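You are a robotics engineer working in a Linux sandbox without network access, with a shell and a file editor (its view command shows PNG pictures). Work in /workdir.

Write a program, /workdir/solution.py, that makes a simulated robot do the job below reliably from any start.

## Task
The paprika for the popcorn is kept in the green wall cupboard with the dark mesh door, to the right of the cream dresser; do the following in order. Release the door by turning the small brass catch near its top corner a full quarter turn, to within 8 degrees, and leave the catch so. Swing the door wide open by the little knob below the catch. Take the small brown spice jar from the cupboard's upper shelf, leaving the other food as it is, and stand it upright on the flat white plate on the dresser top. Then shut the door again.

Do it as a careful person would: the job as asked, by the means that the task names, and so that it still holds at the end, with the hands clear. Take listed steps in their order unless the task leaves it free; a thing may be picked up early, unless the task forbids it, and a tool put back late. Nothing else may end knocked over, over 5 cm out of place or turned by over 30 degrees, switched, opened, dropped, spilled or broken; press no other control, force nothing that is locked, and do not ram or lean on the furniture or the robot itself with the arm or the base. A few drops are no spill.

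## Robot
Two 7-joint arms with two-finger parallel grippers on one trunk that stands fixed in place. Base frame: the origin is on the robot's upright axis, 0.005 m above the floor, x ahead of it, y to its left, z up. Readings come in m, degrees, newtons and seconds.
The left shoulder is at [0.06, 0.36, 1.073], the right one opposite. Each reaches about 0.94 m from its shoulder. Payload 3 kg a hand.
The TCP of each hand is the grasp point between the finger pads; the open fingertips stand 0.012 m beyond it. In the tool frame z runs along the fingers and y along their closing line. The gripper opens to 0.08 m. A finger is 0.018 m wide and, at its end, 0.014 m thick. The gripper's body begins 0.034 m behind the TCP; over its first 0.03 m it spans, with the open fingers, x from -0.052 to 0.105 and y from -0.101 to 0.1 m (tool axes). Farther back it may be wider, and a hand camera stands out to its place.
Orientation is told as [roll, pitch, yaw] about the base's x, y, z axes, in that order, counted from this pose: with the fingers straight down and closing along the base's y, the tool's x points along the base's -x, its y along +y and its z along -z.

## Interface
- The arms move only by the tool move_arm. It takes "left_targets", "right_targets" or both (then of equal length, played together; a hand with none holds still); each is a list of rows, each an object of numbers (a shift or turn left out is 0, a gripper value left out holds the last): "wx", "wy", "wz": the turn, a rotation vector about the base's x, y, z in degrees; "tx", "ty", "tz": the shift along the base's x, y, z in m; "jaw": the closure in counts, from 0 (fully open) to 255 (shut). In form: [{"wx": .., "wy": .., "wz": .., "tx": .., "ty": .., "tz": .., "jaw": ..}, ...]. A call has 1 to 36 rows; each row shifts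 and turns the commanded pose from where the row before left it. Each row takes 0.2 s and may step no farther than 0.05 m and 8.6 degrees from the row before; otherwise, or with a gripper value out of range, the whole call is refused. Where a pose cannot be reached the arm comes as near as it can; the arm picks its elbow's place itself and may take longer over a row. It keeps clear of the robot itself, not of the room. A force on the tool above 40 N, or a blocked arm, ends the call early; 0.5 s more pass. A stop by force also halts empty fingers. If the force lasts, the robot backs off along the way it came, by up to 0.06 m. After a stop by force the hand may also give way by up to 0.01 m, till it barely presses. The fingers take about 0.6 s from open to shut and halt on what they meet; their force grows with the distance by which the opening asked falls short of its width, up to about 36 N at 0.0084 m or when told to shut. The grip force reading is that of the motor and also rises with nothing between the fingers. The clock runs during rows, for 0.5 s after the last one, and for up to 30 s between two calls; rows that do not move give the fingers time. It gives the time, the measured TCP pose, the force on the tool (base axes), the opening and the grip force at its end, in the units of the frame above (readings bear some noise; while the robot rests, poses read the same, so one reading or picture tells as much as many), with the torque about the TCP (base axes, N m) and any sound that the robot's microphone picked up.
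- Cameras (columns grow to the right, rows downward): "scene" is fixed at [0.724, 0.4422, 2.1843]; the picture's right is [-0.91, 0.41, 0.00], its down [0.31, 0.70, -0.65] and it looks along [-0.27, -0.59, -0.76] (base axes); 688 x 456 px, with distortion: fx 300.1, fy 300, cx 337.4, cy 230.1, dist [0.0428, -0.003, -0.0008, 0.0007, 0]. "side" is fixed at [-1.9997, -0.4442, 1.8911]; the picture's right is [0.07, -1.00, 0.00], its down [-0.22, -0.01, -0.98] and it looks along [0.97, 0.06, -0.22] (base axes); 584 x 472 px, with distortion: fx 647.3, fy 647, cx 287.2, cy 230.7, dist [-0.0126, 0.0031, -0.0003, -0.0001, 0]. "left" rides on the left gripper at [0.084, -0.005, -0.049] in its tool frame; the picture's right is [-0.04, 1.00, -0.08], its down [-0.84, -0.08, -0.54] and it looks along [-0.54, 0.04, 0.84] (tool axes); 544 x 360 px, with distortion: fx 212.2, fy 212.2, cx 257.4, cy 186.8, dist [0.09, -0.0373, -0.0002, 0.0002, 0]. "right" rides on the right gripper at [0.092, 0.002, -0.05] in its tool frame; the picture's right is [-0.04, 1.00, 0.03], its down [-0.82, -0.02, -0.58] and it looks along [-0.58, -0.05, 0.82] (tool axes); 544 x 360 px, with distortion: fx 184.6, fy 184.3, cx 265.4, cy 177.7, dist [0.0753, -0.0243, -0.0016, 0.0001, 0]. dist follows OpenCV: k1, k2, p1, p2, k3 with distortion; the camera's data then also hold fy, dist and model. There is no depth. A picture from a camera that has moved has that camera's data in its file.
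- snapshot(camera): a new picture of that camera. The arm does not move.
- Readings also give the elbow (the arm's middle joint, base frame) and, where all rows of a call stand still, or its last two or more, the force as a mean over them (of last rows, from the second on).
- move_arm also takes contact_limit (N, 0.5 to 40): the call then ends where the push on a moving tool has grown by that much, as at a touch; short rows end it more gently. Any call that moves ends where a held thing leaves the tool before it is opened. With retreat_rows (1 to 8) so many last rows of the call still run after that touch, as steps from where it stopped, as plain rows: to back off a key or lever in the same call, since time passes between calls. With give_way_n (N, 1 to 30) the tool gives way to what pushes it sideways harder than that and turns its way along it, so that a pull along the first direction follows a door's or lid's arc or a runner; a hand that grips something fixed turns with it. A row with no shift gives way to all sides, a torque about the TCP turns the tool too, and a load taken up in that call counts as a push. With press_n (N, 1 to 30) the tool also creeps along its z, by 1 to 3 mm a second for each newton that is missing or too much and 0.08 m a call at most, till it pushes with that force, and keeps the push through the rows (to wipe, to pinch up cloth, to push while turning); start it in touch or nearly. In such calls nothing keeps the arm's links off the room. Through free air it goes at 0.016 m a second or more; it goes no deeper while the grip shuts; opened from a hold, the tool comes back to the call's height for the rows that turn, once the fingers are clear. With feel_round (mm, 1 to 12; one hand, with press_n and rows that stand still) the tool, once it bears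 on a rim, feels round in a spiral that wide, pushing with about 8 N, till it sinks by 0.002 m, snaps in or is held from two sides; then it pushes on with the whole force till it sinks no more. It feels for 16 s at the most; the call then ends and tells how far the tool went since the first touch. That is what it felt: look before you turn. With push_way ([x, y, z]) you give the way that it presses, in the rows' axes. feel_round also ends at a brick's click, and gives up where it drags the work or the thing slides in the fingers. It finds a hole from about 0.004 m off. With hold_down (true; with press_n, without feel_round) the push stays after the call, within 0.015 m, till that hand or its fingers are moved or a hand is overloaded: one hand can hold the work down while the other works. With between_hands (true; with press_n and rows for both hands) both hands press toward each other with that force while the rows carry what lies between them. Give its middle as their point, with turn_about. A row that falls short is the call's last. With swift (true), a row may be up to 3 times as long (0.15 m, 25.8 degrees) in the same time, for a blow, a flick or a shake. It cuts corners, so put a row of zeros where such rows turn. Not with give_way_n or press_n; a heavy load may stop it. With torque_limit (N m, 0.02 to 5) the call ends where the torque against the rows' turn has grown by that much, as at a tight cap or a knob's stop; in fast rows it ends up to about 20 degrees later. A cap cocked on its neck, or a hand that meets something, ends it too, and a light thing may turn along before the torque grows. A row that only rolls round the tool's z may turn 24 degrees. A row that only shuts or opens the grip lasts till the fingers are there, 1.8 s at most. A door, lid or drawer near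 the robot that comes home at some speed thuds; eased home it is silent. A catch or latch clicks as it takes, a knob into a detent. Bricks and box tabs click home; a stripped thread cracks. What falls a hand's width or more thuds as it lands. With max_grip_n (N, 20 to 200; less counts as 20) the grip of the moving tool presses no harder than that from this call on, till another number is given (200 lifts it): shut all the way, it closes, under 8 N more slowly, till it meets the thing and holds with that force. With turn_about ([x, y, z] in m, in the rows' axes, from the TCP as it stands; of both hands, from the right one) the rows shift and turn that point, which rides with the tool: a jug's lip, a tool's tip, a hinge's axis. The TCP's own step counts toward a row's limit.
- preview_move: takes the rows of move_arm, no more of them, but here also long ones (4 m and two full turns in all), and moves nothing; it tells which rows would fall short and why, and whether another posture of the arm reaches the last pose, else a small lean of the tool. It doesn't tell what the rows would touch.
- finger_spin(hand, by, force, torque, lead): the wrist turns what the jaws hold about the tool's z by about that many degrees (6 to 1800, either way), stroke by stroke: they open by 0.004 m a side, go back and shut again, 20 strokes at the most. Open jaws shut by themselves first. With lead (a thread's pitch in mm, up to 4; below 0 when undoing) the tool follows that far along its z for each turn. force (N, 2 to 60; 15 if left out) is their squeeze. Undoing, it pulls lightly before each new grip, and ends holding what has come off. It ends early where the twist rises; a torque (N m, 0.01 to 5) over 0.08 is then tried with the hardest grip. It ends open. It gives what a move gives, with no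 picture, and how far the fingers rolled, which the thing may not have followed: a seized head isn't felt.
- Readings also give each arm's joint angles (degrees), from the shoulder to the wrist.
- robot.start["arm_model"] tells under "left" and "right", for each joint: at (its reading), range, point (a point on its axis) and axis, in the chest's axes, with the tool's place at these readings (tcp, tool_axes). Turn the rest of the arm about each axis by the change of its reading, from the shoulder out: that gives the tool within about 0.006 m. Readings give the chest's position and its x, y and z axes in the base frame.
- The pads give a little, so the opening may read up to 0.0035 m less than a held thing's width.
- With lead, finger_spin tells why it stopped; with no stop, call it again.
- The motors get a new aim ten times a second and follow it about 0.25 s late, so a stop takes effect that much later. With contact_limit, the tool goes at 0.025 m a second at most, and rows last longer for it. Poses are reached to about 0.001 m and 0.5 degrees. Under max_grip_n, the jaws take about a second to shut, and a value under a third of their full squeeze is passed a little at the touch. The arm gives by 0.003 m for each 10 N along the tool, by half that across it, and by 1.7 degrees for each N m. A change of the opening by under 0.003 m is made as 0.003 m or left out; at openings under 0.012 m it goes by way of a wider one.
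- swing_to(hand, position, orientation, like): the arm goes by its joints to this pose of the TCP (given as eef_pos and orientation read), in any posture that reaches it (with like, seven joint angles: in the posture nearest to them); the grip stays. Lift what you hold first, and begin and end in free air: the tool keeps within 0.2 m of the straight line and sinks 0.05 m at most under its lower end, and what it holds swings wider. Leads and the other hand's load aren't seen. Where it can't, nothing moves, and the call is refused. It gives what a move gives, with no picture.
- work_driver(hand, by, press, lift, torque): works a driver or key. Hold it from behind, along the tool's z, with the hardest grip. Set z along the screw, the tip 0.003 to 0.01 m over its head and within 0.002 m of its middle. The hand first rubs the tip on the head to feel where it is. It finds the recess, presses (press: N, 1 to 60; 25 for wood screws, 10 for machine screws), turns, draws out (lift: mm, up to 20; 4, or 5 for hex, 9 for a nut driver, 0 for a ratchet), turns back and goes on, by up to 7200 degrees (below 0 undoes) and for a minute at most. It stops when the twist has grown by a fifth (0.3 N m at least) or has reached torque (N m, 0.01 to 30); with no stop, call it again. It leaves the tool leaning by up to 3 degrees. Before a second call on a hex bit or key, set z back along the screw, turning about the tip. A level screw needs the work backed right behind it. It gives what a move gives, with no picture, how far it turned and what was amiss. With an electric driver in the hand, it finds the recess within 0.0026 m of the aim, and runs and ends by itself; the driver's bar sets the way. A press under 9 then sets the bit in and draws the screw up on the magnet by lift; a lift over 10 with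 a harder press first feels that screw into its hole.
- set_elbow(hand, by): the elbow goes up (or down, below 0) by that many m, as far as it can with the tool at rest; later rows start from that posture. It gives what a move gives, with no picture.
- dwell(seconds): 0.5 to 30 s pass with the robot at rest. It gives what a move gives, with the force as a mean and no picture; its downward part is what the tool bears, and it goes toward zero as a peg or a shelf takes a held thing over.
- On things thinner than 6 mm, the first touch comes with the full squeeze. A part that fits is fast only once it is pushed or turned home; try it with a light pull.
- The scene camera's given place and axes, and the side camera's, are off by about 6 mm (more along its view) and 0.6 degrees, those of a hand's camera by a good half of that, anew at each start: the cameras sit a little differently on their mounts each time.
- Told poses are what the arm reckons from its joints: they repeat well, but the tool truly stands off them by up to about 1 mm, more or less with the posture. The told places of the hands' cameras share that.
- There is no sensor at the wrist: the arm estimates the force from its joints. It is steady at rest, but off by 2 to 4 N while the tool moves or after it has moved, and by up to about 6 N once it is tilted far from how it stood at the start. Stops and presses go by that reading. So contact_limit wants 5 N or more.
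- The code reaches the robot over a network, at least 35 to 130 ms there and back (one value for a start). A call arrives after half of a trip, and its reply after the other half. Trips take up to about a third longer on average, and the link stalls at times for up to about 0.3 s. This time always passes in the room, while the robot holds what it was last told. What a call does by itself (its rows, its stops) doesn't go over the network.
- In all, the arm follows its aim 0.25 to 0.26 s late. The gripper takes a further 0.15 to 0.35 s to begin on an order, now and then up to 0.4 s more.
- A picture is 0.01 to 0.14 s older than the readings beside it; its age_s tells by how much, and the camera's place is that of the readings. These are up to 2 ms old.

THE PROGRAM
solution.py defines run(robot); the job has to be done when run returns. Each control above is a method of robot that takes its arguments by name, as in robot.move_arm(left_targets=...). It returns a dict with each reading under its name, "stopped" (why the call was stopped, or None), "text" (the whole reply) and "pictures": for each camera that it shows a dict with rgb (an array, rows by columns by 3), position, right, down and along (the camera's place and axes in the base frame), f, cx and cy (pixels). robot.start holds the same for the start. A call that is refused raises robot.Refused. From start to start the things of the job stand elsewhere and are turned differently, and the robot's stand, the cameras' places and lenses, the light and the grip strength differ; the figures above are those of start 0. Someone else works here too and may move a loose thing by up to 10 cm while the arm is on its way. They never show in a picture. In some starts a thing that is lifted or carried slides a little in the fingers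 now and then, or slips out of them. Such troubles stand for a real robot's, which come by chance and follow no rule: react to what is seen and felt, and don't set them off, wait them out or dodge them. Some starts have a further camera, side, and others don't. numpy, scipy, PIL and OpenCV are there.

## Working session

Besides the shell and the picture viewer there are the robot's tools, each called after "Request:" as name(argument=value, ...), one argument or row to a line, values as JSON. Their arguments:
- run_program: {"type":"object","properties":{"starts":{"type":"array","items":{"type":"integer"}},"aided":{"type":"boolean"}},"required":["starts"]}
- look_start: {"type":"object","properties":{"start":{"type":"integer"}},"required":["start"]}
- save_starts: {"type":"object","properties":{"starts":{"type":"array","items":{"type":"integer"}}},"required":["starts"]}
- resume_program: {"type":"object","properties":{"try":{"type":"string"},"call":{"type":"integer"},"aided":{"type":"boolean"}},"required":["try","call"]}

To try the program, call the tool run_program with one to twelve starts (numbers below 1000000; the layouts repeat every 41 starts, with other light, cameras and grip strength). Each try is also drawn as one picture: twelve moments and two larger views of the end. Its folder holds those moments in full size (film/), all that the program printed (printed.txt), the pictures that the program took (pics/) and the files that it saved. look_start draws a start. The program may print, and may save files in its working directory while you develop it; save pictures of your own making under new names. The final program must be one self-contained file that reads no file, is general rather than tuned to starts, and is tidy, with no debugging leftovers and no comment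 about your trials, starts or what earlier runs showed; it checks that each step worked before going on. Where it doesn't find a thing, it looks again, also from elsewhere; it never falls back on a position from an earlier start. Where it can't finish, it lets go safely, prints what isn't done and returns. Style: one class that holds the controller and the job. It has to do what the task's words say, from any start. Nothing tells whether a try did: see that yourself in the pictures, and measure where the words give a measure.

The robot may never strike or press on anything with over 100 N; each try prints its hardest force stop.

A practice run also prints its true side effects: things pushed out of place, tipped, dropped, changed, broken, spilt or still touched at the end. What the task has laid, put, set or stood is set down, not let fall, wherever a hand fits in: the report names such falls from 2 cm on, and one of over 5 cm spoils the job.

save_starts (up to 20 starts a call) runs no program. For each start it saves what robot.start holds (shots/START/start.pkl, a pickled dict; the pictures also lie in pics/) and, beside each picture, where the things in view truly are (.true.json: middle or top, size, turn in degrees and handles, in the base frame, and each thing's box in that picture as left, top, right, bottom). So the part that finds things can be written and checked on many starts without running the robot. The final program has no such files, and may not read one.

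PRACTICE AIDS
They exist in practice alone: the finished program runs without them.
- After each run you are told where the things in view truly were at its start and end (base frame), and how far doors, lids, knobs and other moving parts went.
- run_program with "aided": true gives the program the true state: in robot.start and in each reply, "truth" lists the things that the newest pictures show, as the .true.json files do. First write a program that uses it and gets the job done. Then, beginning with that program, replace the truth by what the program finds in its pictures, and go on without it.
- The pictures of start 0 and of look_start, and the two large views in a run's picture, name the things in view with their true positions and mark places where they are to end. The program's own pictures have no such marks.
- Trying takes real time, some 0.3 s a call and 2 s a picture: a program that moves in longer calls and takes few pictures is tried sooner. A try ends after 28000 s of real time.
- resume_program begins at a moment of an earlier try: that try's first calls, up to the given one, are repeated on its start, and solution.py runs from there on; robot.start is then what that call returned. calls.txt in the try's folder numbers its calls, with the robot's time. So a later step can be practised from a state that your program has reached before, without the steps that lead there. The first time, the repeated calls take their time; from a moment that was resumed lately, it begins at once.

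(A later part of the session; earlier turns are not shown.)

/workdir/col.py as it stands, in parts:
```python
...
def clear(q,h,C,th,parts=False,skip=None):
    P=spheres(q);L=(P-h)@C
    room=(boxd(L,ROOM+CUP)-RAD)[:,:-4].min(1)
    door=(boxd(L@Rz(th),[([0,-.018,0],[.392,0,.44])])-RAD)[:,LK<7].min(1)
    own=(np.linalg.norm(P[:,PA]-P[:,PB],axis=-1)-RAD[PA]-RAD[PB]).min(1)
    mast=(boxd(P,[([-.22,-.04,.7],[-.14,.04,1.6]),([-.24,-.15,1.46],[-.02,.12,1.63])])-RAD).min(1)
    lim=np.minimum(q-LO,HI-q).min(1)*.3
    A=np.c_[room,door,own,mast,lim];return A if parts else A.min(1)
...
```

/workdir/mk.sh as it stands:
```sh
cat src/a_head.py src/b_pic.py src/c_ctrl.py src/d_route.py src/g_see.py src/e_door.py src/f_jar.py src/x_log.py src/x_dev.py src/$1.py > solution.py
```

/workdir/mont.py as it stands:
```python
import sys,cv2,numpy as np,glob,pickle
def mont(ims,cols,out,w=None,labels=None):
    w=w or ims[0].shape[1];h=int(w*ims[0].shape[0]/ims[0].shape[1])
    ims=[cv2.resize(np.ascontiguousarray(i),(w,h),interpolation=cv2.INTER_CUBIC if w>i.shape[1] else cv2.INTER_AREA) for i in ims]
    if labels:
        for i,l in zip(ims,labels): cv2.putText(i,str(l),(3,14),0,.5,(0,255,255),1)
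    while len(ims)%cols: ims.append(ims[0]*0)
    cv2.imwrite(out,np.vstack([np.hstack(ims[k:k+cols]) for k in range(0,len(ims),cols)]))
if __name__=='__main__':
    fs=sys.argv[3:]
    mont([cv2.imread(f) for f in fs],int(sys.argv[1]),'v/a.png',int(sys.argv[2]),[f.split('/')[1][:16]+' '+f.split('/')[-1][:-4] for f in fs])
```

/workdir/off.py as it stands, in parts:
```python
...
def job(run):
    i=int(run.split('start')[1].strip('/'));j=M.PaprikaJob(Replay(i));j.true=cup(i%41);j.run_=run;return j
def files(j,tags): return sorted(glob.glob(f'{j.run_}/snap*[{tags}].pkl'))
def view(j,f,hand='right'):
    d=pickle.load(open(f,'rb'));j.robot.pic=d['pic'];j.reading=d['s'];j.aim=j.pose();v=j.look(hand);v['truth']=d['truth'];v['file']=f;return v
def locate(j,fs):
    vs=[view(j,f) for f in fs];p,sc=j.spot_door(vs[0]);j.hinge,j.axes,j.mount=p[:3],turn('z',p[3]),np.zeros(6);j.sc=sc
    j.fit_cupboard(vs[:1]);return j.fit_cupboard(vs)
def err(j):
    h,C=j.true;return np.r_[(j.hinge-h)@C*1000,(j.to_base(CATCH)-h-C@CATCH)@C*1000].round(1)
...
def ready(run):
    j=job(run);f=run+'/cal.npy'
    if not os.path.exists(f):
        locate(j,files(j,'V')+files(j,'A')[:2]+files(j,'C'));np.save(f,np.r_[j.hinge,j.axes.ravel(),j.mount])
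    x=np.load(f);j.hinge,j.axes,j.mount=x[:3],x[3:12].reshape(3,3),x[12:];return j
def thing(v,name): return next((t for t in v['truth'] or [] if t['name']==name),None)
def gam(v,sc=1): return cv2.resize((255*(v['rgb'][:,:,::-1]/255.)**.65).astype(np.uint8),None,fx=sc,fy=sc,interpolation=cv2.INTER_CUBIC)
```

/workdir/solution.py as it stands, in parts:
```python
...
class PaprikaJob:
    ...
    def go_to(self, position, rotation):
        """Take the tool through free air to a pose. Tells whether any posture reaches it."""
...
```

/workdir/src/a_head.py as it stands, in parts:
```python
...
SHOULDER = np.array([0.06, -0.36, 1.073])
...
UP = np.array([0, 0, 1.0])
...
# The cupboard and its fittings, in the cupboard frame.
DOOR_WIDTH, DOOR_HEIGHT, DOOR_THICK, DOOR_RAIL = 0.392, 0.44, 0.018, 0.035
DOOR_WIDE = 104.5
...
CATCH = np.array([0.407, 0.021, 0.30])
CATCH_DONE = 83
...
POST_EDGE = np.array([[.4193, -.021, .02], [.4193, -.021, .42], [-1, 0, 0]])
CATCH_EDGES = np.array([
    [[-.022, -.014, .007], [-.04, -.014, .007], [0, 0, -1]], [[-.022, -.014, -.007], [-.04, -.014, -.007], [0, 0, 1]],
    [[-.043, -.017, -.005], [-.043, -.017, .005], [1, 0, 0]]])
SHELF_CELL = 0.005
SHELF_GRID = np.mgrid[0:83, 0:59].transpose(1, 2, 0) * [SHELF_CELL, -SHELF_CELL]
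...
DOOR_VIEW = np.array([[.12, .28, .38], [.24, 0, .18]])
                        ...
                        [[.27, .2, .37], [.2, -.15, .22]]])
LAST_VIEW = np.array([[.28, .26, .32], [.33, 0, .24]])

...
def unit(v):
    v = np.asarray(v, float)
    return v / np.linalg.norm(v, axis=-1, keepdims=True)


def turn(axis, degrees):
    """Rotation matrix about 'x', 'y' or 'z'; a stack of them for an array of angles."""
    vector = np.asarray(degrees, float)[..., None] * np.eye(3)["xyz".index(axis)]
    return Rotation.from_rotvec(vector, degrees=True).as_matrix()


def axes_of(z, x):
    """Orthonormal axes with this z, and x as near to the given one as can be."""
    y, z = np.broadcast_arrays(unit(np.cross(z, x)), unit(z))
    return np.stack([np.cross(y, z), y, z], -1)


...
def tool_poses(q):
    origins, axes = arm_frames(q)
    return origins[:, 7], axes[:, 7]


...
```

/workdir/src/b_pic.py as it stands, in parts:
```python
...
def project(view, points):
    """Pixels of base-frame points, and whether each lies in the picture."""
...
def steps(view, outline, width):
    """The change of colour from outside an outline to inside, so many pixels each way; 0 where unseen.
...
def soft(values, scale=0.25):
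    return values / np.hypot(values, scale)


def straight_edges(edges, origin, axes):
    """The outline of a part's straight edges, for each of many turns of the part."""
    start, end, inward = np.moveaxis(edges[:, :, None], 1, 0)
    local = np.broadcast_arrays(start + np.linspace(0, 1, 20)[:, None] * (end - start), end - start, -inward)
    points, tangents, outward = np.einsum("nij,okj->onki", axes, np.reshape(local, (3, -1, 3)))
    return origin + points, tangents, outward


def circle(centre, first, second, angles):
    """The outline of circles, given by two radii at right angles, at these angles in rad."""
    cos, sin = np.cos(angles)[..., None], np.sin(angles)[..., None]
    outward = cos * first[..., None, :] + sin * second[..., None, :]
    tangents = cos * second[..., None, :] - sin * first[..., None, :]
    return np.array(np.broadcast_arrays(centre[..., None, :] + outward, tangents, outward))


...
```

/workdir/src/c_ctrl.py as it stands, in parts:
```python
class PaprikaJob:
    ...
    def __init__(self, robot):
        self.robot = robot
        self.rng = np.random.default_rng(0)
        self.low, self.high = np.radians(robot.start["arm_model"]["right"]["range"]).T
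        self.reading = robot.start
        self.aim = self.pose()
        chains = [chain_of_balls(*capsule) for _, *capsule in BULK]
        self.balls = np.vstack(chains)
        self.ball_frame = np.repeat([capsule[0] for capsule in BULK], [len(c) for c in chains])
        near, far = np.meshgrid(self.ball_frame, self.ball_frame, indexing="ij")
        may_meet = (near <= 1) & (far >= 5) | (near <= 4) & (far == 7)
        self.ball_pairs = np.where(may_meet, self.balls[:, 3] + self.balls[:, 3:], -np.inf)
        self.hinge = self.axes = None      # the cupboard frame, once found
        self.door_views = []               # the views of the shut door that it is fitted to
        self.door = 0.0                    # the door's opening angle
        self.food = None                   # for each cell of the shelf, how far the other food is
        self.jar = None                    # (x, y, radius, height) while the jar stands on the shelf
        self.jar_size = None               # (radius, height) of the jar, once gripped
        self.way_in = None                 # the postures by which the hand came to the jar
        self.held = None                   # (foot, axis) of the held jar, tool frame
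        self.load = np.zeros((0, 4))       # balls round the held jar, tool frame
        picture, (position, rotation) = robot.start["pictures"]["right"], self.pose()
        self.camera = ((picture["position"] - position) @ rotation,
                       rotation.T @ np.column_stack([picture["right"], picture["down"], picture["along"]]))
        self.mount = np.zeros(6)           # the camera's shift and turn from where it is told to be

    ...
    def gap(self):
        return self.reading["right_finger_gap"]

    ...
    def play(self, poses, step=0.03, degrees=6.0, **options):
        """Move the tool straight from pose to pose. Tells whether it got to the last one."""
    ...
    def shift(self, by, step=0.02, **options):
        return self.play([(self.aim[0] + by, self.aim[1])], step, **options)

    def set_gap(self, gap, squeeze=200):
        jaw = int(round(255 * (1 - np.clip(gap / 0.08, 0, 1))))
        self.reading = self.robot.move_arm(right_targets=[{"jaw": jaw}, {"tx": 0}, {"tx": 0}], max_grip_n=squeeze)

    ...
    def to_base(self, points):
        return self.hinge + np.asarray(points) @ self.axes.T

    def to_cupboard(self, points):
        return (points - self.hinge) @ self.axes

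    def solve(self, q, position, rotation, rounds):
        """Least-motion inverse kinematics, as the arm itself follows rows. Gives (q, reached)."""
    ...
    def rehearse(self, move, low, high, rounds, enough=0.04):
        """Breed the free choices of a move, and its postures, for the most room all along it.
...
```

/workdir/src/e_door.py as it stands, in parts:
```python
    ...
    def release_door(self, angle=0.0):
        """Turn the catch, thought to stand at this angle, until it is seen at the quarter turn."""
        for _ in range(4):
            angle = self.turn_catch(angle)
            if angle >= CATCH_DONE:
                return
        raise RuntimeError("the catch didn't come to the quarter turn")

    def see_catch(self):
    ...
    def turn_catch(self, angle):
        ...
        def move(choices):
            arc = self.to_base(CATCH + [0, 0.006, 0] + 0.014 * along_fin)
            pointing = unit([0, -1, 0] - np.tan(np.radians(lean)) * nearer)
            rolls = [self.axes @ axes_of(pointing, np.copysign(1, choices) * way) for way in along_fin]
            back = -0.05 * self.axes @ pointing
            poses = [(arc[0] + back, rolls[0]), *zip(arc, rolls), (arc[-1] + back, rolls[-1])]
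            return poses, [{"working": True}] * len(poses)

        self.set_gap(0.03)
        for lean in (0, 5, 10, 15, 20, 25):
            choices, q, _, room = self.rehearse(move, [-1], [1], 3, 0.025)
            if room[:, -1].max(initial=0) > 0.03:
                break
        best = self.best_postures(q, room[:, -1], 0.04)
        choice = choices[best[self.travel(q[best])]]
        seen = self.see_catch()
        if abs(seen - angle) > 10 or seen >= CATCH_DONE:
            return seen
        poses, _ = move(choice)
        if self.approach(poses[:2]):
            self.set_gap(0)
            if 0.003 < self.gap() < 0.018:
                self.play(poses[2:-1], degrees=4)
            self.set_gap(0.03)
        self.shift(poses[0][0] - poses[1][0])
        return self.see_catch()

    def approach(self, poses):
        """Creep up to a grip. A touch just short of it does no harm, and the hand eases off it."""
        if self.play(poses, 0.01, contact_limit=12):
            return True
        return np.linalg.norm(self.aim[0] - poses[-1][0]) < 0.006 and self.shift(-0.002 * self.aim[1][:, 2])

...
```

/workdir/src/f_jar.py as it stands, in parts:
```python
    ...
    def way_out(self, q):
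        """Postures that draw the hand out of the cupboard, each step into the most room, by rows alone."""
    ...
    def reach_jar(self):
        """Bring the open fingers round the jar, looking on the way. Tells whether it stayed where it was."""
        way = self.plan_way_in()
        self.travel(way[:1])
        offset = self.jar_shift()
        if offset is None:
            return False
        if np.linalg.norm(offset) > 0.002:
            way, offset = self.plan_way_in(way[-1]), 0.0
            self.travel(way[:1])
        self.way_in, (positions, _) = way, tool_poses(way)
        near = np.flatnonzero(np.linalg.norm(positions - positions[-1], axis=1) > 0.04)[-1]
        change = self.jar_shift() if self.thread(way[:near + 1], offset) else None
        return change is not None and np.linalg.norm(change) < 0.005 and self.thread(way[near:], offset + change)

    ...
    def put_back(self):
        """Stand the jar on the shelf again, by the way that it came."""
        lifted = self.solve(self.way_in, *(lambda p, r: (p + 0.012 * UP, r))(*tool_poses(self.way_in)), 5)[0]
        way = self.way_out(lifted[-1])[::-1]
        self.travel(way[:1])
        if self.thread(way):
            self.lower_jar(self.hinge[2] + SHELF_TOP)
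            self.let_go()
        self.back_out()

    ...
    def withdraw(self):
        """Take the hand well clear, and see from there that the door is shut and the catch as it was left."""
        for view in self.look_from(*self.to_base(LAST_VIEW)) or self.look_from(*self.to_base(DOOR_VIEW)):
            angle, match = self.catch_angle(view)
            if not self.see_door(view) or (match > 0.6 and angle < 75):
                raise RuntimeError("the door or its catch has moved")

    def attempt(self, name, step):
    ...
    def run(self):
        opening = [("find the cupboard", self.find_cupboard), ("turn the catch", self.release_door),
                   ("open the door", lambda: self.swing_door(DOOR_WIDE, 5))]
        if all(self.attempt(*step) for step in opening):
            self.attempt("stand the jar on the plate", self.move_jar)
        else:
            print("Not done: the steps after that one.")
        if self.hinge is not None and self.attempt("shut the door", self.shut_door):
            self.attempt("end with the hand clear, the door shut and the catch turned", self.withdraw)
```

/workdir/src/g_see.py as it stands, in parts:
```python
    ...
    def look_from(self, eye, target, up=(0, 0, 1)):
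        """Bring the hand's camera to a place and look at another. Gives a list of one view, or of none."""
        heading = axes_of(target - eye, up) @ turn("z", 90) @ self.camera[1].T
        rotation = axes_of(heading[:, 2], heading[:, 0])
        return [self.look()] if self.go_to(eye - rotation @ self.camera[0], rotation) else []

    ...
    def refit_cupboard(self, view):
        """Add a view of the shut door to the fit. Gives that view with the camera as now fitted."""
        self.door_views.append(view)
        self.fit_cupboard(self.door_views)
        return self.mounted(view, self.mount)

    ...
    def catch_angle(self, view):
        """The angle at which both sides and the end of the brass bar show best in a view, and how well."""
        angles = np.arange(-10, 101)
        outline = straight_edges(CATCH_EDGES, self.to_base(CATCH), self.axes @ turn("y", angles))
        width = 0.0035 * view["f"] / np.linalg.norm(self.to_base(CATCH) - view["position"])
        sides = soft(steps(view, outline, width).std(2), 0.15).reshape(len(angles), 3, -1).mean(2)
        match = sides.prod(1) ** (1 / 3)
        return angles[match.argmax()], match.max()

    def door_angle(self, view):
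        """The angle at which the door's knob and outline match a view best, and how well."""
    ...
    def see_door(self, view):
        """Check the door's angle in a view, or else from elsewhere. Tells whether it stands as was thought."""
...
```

View /workdir/v/a.png

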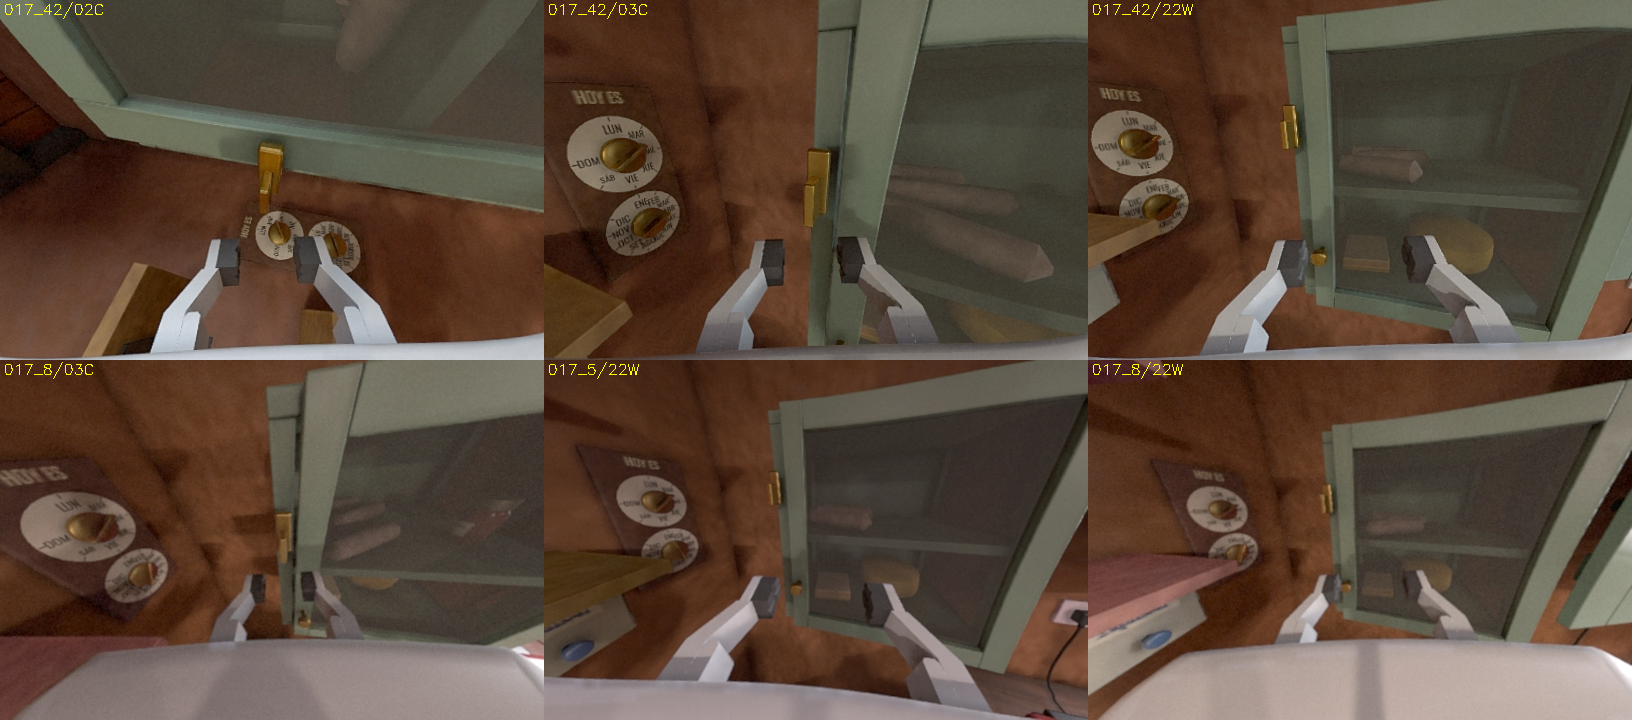

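```bash
cd /workdir && export OMP_NUM_THREADS=1 OPENBLAS_NUM_THREADS=1 && cat fake.py | head -60; cat dev.py | head -30; cat > q1.py <<'E'
from off import *
for run in sorted(glob.glob('runs/017_*')):
    j=job(run);fs=files(j,'V')+files(j,'C')+files(j,'A')[:1];locate(j,fs);j.door_views=[view(j,f) for f in fs]
    w=view(j,files(j,'W')[0]);print(run,j.catch_angle(w),j.door_angle(w),err(j));w=j.refit_cupboard(w);print('   ',j.catch_angle(w),j.door_angle(w),err(j))
    im=gam(w,6)
    for a,c in((90,(0,255,0)),):
        o=straight_edges(CATCH_EDGES,j.to_base(CATCH),j.axes@turn('y',[a]))
        px=project(w,o[0][0])[0]
        for p in px: cv2.circle(im,tuple((p*6+2.5).astype(int)),1,c,-1)
    u,v=(px.mean(0)*6).astype(int);cv2.imwrite(f'v/c{run[-1]}.png',im[v-150:v+200,u-150:u+150])
cv2.imwrite('v/a.png',np.hstack([cv2.imread(f'v/c{k}.png') for k in '258']))
E
python q1.py
```

```text
"""Kinematic stand-in for the robot, for offline checks of the planner."""
import pickle,json,numpy as np
from scipy.spatial.transform import Rotation as Rot
class Fake:
    class Refused(Exception): pass
    def __init__(s,M,i):
        s.M=M;s.start=pickle.load(open(f'shots/{i}/start.pkl','rb'));s.start['truth']=json.load(open(f'shots/{i}/pics/000_scene.true.json'))['things']
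        s.q=np.radians(s.start['right_joint angles']);s.g=.08;s.t=0;s.low,s.high=np.radians(s.start['arm_model']['right']['range']).T;s.width=lambda:.008 if s.g<.04 else .024 if s.g<.057 else .04;s.Q=[s.q]
    def out(s):
        p,R=s.M.tool_poses(s.q);d={k:v for k,v in s.start.items() if k not in('truth',)}
        d.update({'right_eef_pos':p[0].round(4).tolist(),'right_orientation':Rot.from_matrix(R[0]@s.M.FINGERS_DOWN).as_euler('xyz',degrees=True).tolist(),'right_joint angles':np.degrees(s.q).round(1).tolist(),'right_finger_gap':s.g,'time_s':round(s.t,1),'text':'time_s','right_elbow':s.M.arm_frames(s.q)[0][0,3].tolist()});return d
    def move_arm(s,right_targets,**k):
        p,R=s.M.tool_poses(s.q)
        for r in right_targets:
            d=np.array([r.get(c,0) for c in('tx','ty','tz')]);w=np.array([r.get(c,0) for c in('wx','wy','wz')]);assert np.linalg.norm(d)<=.05 and np.linalg.norm(w)<=8.6
            for _ in range(2):
                p=p+d/2;R=Rot.from_rotvec(w/2,degrees=True).as_matrix()@R;s.q=s.M.PaprikaJob.solve(s,s.q,p,R,4)[0][0];s.Q.append(s.q)
            if 'jaw' in r: s.g=round(.08*(1-r['jaw']/255),4) if r['jaw']<255 else s.width()
            s.t+=.2
        s.t+=.6;return s.out()
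    def swing_to(s,like,**k):
        s.Q+=list(np.linspace(s.q,np.radians(like),12));s.q=np.radians(like);s.t+=2;return s.out()
    def snapshot(s,camera): return dict(pictures={camera:s.start['pictures'][camera]})
    def dwell(s,**k): return s.out()
    def set_elbow(s,hand,by):
        M=s.M;p,R=M.tool_poses(s.q);z=M.arm_frames(s.q)[0][0,3,2]+by
        for k in range(300):
            d=z-M.arm_frames(s.q)[0][0,3,2];n,l,_=M.self_motion(s.q)
            if abs(d)<.005 or abs(l[0])<.004: break
            s.q=M.PaprikaJob.solve(s,s.q+.015*n[0]*np.sign(l[0]*d),p,R,2)[0][0];s.Q.append(s.q)
        s.t+=1.5;return s.out()
import numpy as np, cv2, pickle, json, glob
from scipy.spatial.transform import Rotation as Rot
from kin import project
from mont import mont
np.set_printoptions(precision=4,suppress=True,linewidth=200)
def cup_from(things):
    t={x['name']:x for x in things};h=np.array(t['meat safe door']['pivot']);v=np.array(t['meat safe catch']['pivot'])-h
    yaw=np.arctan2(v[1],v[0])-np.arctan2(-0.0205,0.407);return h,Rot.from_euler('z',yaw).as_matrix()
def cup(i): return cup_from(json.load(open(f'shots/{i}/pics/000_scene.true.json'))['things'])
def load(f):
    p=json.load(open(f[:-4]+'.json'));p['rgb']=cv2.imread(f)[:,:,::-1].copy()
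    for k in('position','right','down','along','dist'):p[k]=np.array(p[k],float)
    return p
def local(p,h,C):
    p=dict(p);p['position']=C.T@(p['position']-h)
    for k in('right','down','along'):p[k]=C.T@p[k]
    return p
def rect(p,axis,val,a,b,res,tick,gam=.7):
    A=np.arange(a[0],a[1],res);B=np.arange(b[1],b[0],-res);AA,BB=np.meshgrid(A,B)
    P=np.insert(np.c_[AA.ravel(),BB.ravel()],axis,val,axis=1);uv,z=project(p,P)
    d=P-p['position'];uv[z/np.linalg.norm(d,axis=1)<.42]=-1
    uv=uv.reshape(*AA.shape,2).astype(np.float32)
    im=cv2.remap(np.ascontiguousarray(p['rgb'][:,:,::-1]),uv[...,0],uv[...,1],cv2.INTER_CUBIC);im=(255*(im/255.)**gam).astype(np.uint8);o=im.copy()
    for t in np.arange(np.ceil(a[0]/tick),a[1]/tick)*tick:
        u=int(round((t-a[0])/res));cv2.line(o,(u,0),(u,9999),(255,255,0),1)
    for t in np.arange(np.ceil(b[0]/tick),b[1]/tick)*tick:
        v=int(round((b[1]-t)/res));cv2.line(o,(0,v),(9999,v),(255,255,0),1)
    im=cv2.addWeighted(im,.8,o,.2,0)
    for t in np.arange(np.ceil(a[0]/tick),a[1]/tick)*tick: cv2.putText(im,f'{t*100:.0f}',(int((t-a[0])/res)+1,10),0,.35,(0,255,255))
    for t in np.arange(np.ceil(b[0]/tick),b[1]/tick)*tick: cv2.putText(im,f'{t*100:.0f}',(1,int((b[1]-t)/res)-1),0,.35,(0,255,255))
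runs/017_start42 (np.int64(90), np.float64(0.8790579557959698)) (np.float64(-0.6000000000000001), np.float64(0.5074894090588973)) [ 1.1  0.7 -0.3  1.   1.1 -0.3]
    (np.int64(89), np.float64(0.8657909216900112)) (np.float64(-0.8), np.float64(0.515597859683721)) [ 0.9  1.6 -0.6  0.9  1.4 -0.6]
runs/017_start5 (np.int64(76), np.float64(0.7052907016047355)) (np.float64(0.5999999999999996), np.float64(0.7466934857254477)) [ 0.3 -1.   0.1  0.3 -1.   0.1]
    (np.int64(76), np.float64(0.7048295986761483)) (np.float64(0.5999999999999996), np.float64(0.7472111953603081)) [ 0.5 -1.7 -0.   0.4 -1.3 -0. ]
runs/017_start8 (np.int64(72), np.float64(0.6799952037456682)) (np.float64(2.1999999999999993), np.float64(0.5640005088132574)) [ 0.3  1.1  0.5  0.4 -1.   0.5]
    (np.int64(73), np.float64(0.6811367006086622)) (np.float64(2.1999999999999993), np.float64(0.5642176003583476)) [ 0.4  1.1  0.4  0.6 -1.4  0.4]
```

View /workdir/v/a.png

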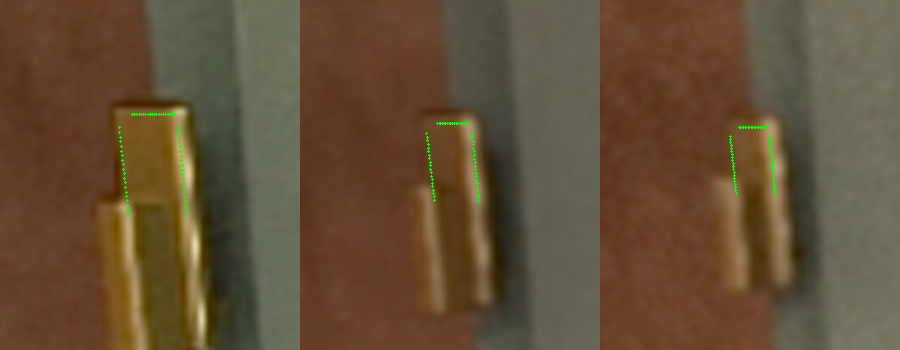

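```bash
cd /workdir && export OMP_NUM_THREADS=1 OPENBLAS_NUM_THREADS=1 && sed -n '/^def straight_edges/,/^def jar_outlines/p' src/b_pic.py && cat > q2.py <<'E'
from off import *
data=[]
for run in sorted(glob.glob('runs/01[457]_*')):
    j=job(run)
    if '017' in run: locate(j,files(j,'V')+files(j,'C')+files(j,'A')[:1]);fs=files(j,'CW')+files(j,'V')[1:]
    else: j=ready(run);fs=files(j,'V')[1:]+files(j,'A')[:1]+files(j,'C')
    for f in fs:
        v=view(j,f);t=thing(v,'meat safe catch')
        if t: data.append((j,v,t['now']))
print(len(data))
def ca(j,v,P,angles=np.arange(-10,101),w=.0035):
    hw,front,back,L=P[:4]
    E=np.array([[[-.022,0,hw],[-L+.003,0,hw],[0,0,-1]],[[-.022,0,-hw],[-L+.003,0,-hw],[0,0,1]],[[-L,0,-hw+.002],[-L,0,hw-.002],[1,0,0]]])
    o=np.array(straight_edges(E,j.to_base(CATCH*[1,0,1]),j.axes@turn('y',angles)))
    shows=((v['position']-o[0])*o[2]).sum(-1,keepdims=True)>0
    o[0]+=np.where(shows,back,front)*j.axes[:,1]
    width=w*v['f']/np.linalg.norm(j.to_base(CATCH)-v['position'])
    sides=soft(steps(v,o,width).std(2),.15).reshape(len(angles),3,-1).mean(2);m=sides.prod(1)**(1/3)
    return angles[m.argmax()],m.max()
r=optimize.minimize(lambda P:-np.mean([ca(j,v,P/1000,np.array([a]),.0015)[1] for j,v,a in data]),[7,11,3,44],method='Nelder-Mead',options=dict(maxfev=300,initial_simplex=np.array([7,11,3,44])+np.vstack([np.zeros(4),np.eye(4)*2])));print(r.x,r.fun)
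for w in(.002,.0028,.0035,.0045):
    print(w,' '.join(f"{v['file'][-5]}{ca(j,v,r.x/1000,w=w)[0]-a:.0f}/{ca(j,v,r.x/1000,w=w)[1]*100:.0f}" for j,v,a in data))
E
python q2.py
cat > q3.py <<'E'
from off import *
np.set_printoptions(precision=3,suppress=True,linewidth=200)
for i in range(20):
    j=job(f'start{i}');j.hinge,j.axes=j.true;j.reading=dict(j.reading,right_finger_gap=.03);self=j
    nearer = unit((self.to_cupboard(SHOULDER) - CATCH) * [1, 0, 1]);along_fin = turn("y", np.linspace(0, 92, 10)) @ [-1, 0, 0]
    def move(choices):
        arc = self.to_base(CATCH + [0, 0.006+.012*np.sin(np.radians(lean)), 0] + 0.014 * along_fin)
        pointing = unit([0, -1, 0] - np.tan(np.radians(lean)) * nearer)
        rolls = [self.axes @ axes_of(pointing, np.copysign(1, choices) * way) for way in along_fin]
        back = -0.05 * self.axes @ pointing
        poses = [(arc[0] + back, rolls[0]), *zip(arc, rolls), (arc[-1] + back, rolls[-1])]
        return poses, [{"working": True}] * len(poses)
    out=[]
    for lean in (0,5,10,15,20,25):
        out.append(self.rehearse(move,[-1],[1],3,.025)[3][:,-1].max(initial=0))
        if out[-1]>.03: break
    print(i,np.linalg.norm(j.to_base(CATCH)-SHOULDER).round(3),j.to_cupboard(SHOULDER),np.array(out))
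E
python q3.py
```

```text
def straight_edges(edges, origin, axes):
    """The outline of a part's straight edges, for each of many turns of the part."""
    start, end, inward = np.moveaxis(edges[:, :, None], 1, 0)
    local = np.broadcast_arrays(start + np.linspace(0, 1, 20)[:, None] * (end - start), end - start, -inward)
    points, tangents, outward = np.einsum("nij,okj->onki", axes, np.reshape(local, (3, -1, 3)))
    return origin + points, tangents, outward


def circle(centre, first, second, angles):
    """The outline of circles, given by two radii at right angles, at these angles in rad."""
    cos, sin = np.cos(angles)[..., None], np.sin(angles)[..., None]
    outward = cos * first[..., None, :] + sin * second[..., None, :]
    tangents = cos * second[..., None, :] - sin * first[..., None, :]
    return np.array(np.broadcast_arrays(centre[..., None, :] + outward, tangents, outward))


def jar_outlines(view, foot, axis, radius):
47
[ 7.8669 10.9155  3.0942 46.4568] -0.7976766996228445
0.002 V1/86 V0/84 A-1/91 C0/90 V0/85 V-1/81 A0/93 C2/87 V0/90 A-2/96 C3/90 V3/89 A3/97 C-1/86 V1/82 V0/83 A-1/94 C0/84 V2/88 A-1/95 C-1/86 V2/93 V0/87 A1/95 C1/94 V0/86 V-1/85 A-1/94 C1/91 V1/79 A-1/93 C2/86 V1/93 A-1/97 C0/95 C-1/97 C2/92 W-4/81 V1/91 C1/90 C1/69 W-5/62 V1/78 C-4/88 C0/77 W-11/56 V1/67
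0.0028 V1/90 V0/89 A-1/92 C0/91 V0/89 V-2/86 A-1/93 C2/86 V0/93 A-2/97 C2/94 V3/92 A2/98 C-1/91 V1/88 V-1/89 A-2/95 C4/87 V2/91 A-1/95 C-2/88 V3/95 V-1/93 A0/95 C-1/94 V0/91 V-2/90 A-2/94 C-2/91 V1/86 A-1/95 C1/89 V1/95 A-2/96 C2/96 C-2/97 C-1/92 W-5/84 V1/93 C0/91 C-2/72 W-5/68 V1/85 C-4/91 C0/83 W-11/65 V1/77
0.0035 V2/91 V0/91 A-2/93 C2/91 V0/91 V-2/89 A-1/94 C-3/91 V1/94 A-3/97 C1/96 V3/94 A1/97 C-1/92 V1/91 V-1/92 A-3/96 C5/88 V2/92 A-2/94 C-3/87 V3/95 V-2/95 A-1/96 C-2/94 V0/92 V-2/92 A-2/94 C-2/93 V1/90 A-2/95 C0/90 V-1/95 A-3/96 C2/96 C-2/97 C-1/93 W-5/86 V2/94 C-1/91 C-2/76 W-5/71 V1/88 C-4/92 C-1/84 W-10/68 V1/83
0.0045 V3/93 V-1/92 A-2/94 C2/91 V-1/93 V-5/91 A-1/95 C-3/92 V1/95 A-4/97 C0/96 V3/95 A0/96 C-1/93 V0/94 V-1/94 A-3/96 C4/87 V1/93 A-3/94 C-1/85 V4/95 V-2/96 A-1/97 C-2/92 V-1/94 V-2/94 A-2/95 C-3/93 V1/93 A-2/96 C-1/90 V-2/96 A-4/97 C1/95 C-3/96 C-4/95 W-2/90 V0/96 C-2/93 C-3/78 W-8/75 V2/91 C-4/93 C1/85 W-8/72 V2/87
0 0.808 [-0.131  0.451 -0.122] [0.06]
1 0.915 [-0.261  0.471 -0.135] [0.    0.    0.    0.    0.031]
2 0.825 [-0.185  0.407 -0.125] [0.06]
3 0.896 [-0.24   0.473 -0.125] [0.    0.    0.046]
4 0.871 [-0.195  0.49  -0.12 ] [0.06]
5 0.868 [-0.212  0.462 -0.118] [0.06]
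6 0.817 [-0.17   0.419 -0.12 ] [0.059]
7 0.868 [-0.24   0.406 -0.133] [0.    0.053]
8 0.874 [-0.25   0.396 -0.136] [0.    0.053]
9 0.883 [-0.255  0.431 -0.118] [0.    0.035]
10 0.83 [-0.187  0.42  -0.122] [0.059]
11 0.874 [-0.228  0.437 -0.134] [0.    0.053]
12 0.824 [-0.143  0.469 -0.119] [0.06]
13 0.915 [-0.267  0.463 -0.134] [0.    0.    0.    0.    0.031]
14 0.823 [-0.16   0.431 -0.133] [0.06]
15 0.83 [-0.153  0.459 -0.129] [0.06]
16 0.858 [-0.195  0.457 -0.129] [0.06]
17 0.829 [-0.131  0.481 -0.131] [0.06]
18 0.848 [-0.169  0.477 -0.123] [0.059]
19 0.868 [-0.203  0.46  -0.133] [0.06]
```

```bash
cd /workdir && python - <<'E'
import re
def sub(f,a,b):
    s=open(f).read();assert s.count(a)==1,(f,a,s.count(a));open(f,'w').write(s.replace(a,b))
sub('src/a_head.py','''CATCH_EDGES = np.array([
    [[-.022, -.014, .007], [-.04, -.014, .007], [0, 0, -1]], [[-.022, -.014, -.007], [-.04, -.014, -.007], [0, 0, 1]],
    [[-.043, -.017, -.005], [-.043, -.017, .005], [1, 0, 0]]])
''','''# The sides and the end of the catch's bar, on its front face, from the middle of the catch.
CATCH_EDGES = np.array([
    [[-.022, -.01, .0078], [-.043, -.01, .0078], [0, 0, -1]], [[-.022, -.01, -.0078], [-.043, -.01, -.0078], [0, 0, 1]],
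    [[-.0462, -.01, -.006], [-.0462, -.01, .006], [1, 0, 0]]])
CATCH_THICK = 0.008
''')
sub('src/a_head.py','DOOR_WIDTH, DOOR_HEIGHT, DOOR_THICK, DOOR_RAIL = 0.392, 0.44, 0.018, 0.035','DOOR_WIDTH, DOOR_HEIGHT, DOOR_THICK = 0.392, 0.44, 0.018')
sub('src/a_head.py','LAST_VIEW = np.array([[.28, .26, .32], [.33, 0, .24]])','CATCH_VIEW = np.array([[.36, .19, .33], [.39, 0, .25]])')
sub('src/g_see.py','''        outline = straight_edges(CATCH_EDGES, self.to_base(CATCH), self.axes @ turn("y", angles))
        width = 0.0035 *''','''        points, along, outward = straight_edges(CATCH_EDGES, self.to_base(CATCH), self.axes @ turn("y", angles))
        side_shows = ((view["position"] - points) * outward).sum(2, keepdims=True) > 0
        outline = points - side_shows * CATCH_THICK * self.axes[:, 1], along, outward
        width = 0.003 *''')
sub('src/e_door.py','LAST_VIEW','CATCH_VIEW')
sub('src/e_door.py','arc = self.to_base(CATCH + [0, 0.006, 0] + 0.014 * along_fin)','arc = self.to_base(CATCH + [0, 0.006 + 0.012 * np.sin(np.radians(lean)), 0] + 0.014 * along_fin)')
sub('src/e_door.py','for lean in (0, 5, 10, 15, 20, 25):','for lean in range(0, 31, 3):')
sub('src/e_door.py','if room[:, -1].max(initial=0) > 0.03:','if room[:, -1].max(initial=0) > 0.02:')
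sub('src/e_door.py','''        poses, _ = move(choice)
        if self.approach(poses[:2]):
            self.set_gap(0)
            if 0.003 < self.gap() < 0.018:
                self.play(poses[2:-1], degrees=4)
            self.set_gap(0.03)
        self.shift(poses[0][0] - poses[1][0])
        return self.see_catch()
''','''        (poses, _), led_home = move(choice), False
        if self.approach(poses[:2]):
            self.set_gap(0)
            led_home = 0.003 < self.gap() < 0.02 and self.play(poses[2:-1], degrees=4) and 0.003 < self.gap() < 0.015
            self.set_gap(0.03)
        self.shift(poses[0][0] - poses[1][0])
        seen = self.see_catch()
        return 90 if led_home and seen > 75 else seen
''')
sub('src/f_jar.py','''        """Take the hand well clear, and see from there that the door is shut and the catch as it was left."""
        for view in self.look_from(*self.to_base(LAST_VIEW)) or self.look_from(*self.to_base(DOOR_VIEW)):
            angle, match = self.catch_angle(view)
            if not self.see_door(view) or (match > 0.6 and angle < 75):
                raise RuntimeError("the door or its catch has moved")
''','''        """See that the catch stands as it was left, and take the hand well clear."""
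        for view in self.look_from(*self.to_base(CATCH_VIEW)):
            angle, match = self.catch_angle(view)
            if match > 0.6 and angle < CATCH_DONE:
                self.release_door(angle)
        self.go_to(self.aim[0] + self.axes @ [-0.08, 0.1, 0], self.aim[1])
''')
sub('src/f_jar.py','"end with the hand clear, the door shut and the catch turned"','"end with the catch turned and the hand clear"')
sub('src/f_jar.py','''        lifted = self.solve(self.way_in, *(lambda p, r: (p + 0.012 * UP, r))(*tool_poses(self.way_in)), 5)[0]
        way = self.way_out(lifted[-1])[::-1]
''','''        position, rotation = tool_poses(self.grasp)
        way = self.way_out(self.solve(self.grasp, position + 0.012 * UP, rotation, 5)[0][0])[::-1]
''')
sub('src/f_jar.py','self.way_in, (positions, _) = way, tool_poses(way)','self.grasp, (positions, _) = way[-1], tool_poses(way)')
sub('src/c_ctrl.py','self.way_in = None                 # the postures by which the hand came to the jar','self.grasp = None                  # the posture in which the hand took the jar')
E
cat > sub.py <<'E'
def sub(f,a,b):
    f='src/'+f+'.py';s=open(f).read();assert s.count(a)==1,(f,a,s.count(a));open(f,'w').write(s.replace(a,b))
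E
cat > chk.py <<'E'
import ast,builtins
src=open('solution.py').read();t=ast.parse(src)
defined=set(dir(builtins))
for n in ast.walk(t):
    if isinstance(n,ast.Name) and isinstance(n.ctx,ast.Store): defined.add(n.id)
    if isinstance(n,(ast.FunctionDef,ast.ClassDef)): defined.add(n.name)
    if isinstance(n,ast.arg): defined.add(n.arg)
    if isinstance(n,ast.alias): defined.add((n.asname or n.name).split('.')[0])
    if isinstance(n,ast.ExceptHandler) and n.name: defined.add(n.name)
used={n.id for n in ast.walk(t) if isinstance(n,ast.Name) and isinstance(n.ctx,ast.Load)}
attrs={n.attr for n in ast.walk(t) if isinstance(n,ast.Attribute) and isinstance(n.value,ast.Name) and n.value.id=='self' and isinstance(n.ctx,ast.Load)}
st={n.attr for n in ast.walk(t) if isinstance(n,ast.Attribute) and isinstance(n.ctx,ast.Store)}
print('undefined',used-defined,'attrs',attrs-st-defined,'unused',[d for d in defined-set(dir(builtins)) if d not in used|attrs],'long',[k+1 for k,l in enumerate(src.split('import pickle')[0].split('\n')) if len(l)>120])
E
cat > sm.sh <<'E'
for r in runs/$1; do echo "== $r"; sh pr.sh ${r#runs/} 300 | grep -E 'Not done|Error|REFUSED|stopped|heard|catch_angle|plan_way|fit_held|cpu|None' | sed 's/ p\[.*\] F/ F/; s/ T\[[^]]*\]//; s/  */ /g; s/(right hand): //' | cut -c1-130 | tr '\n' ';'; echo; done
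E
sh mk.sh x_t6 && python chk.py
```

```text
undefined set() attrs set() unused ['__init__', '_', '__getattr__', 'run', 'force'] long [103, 512, 892, 1121]
```

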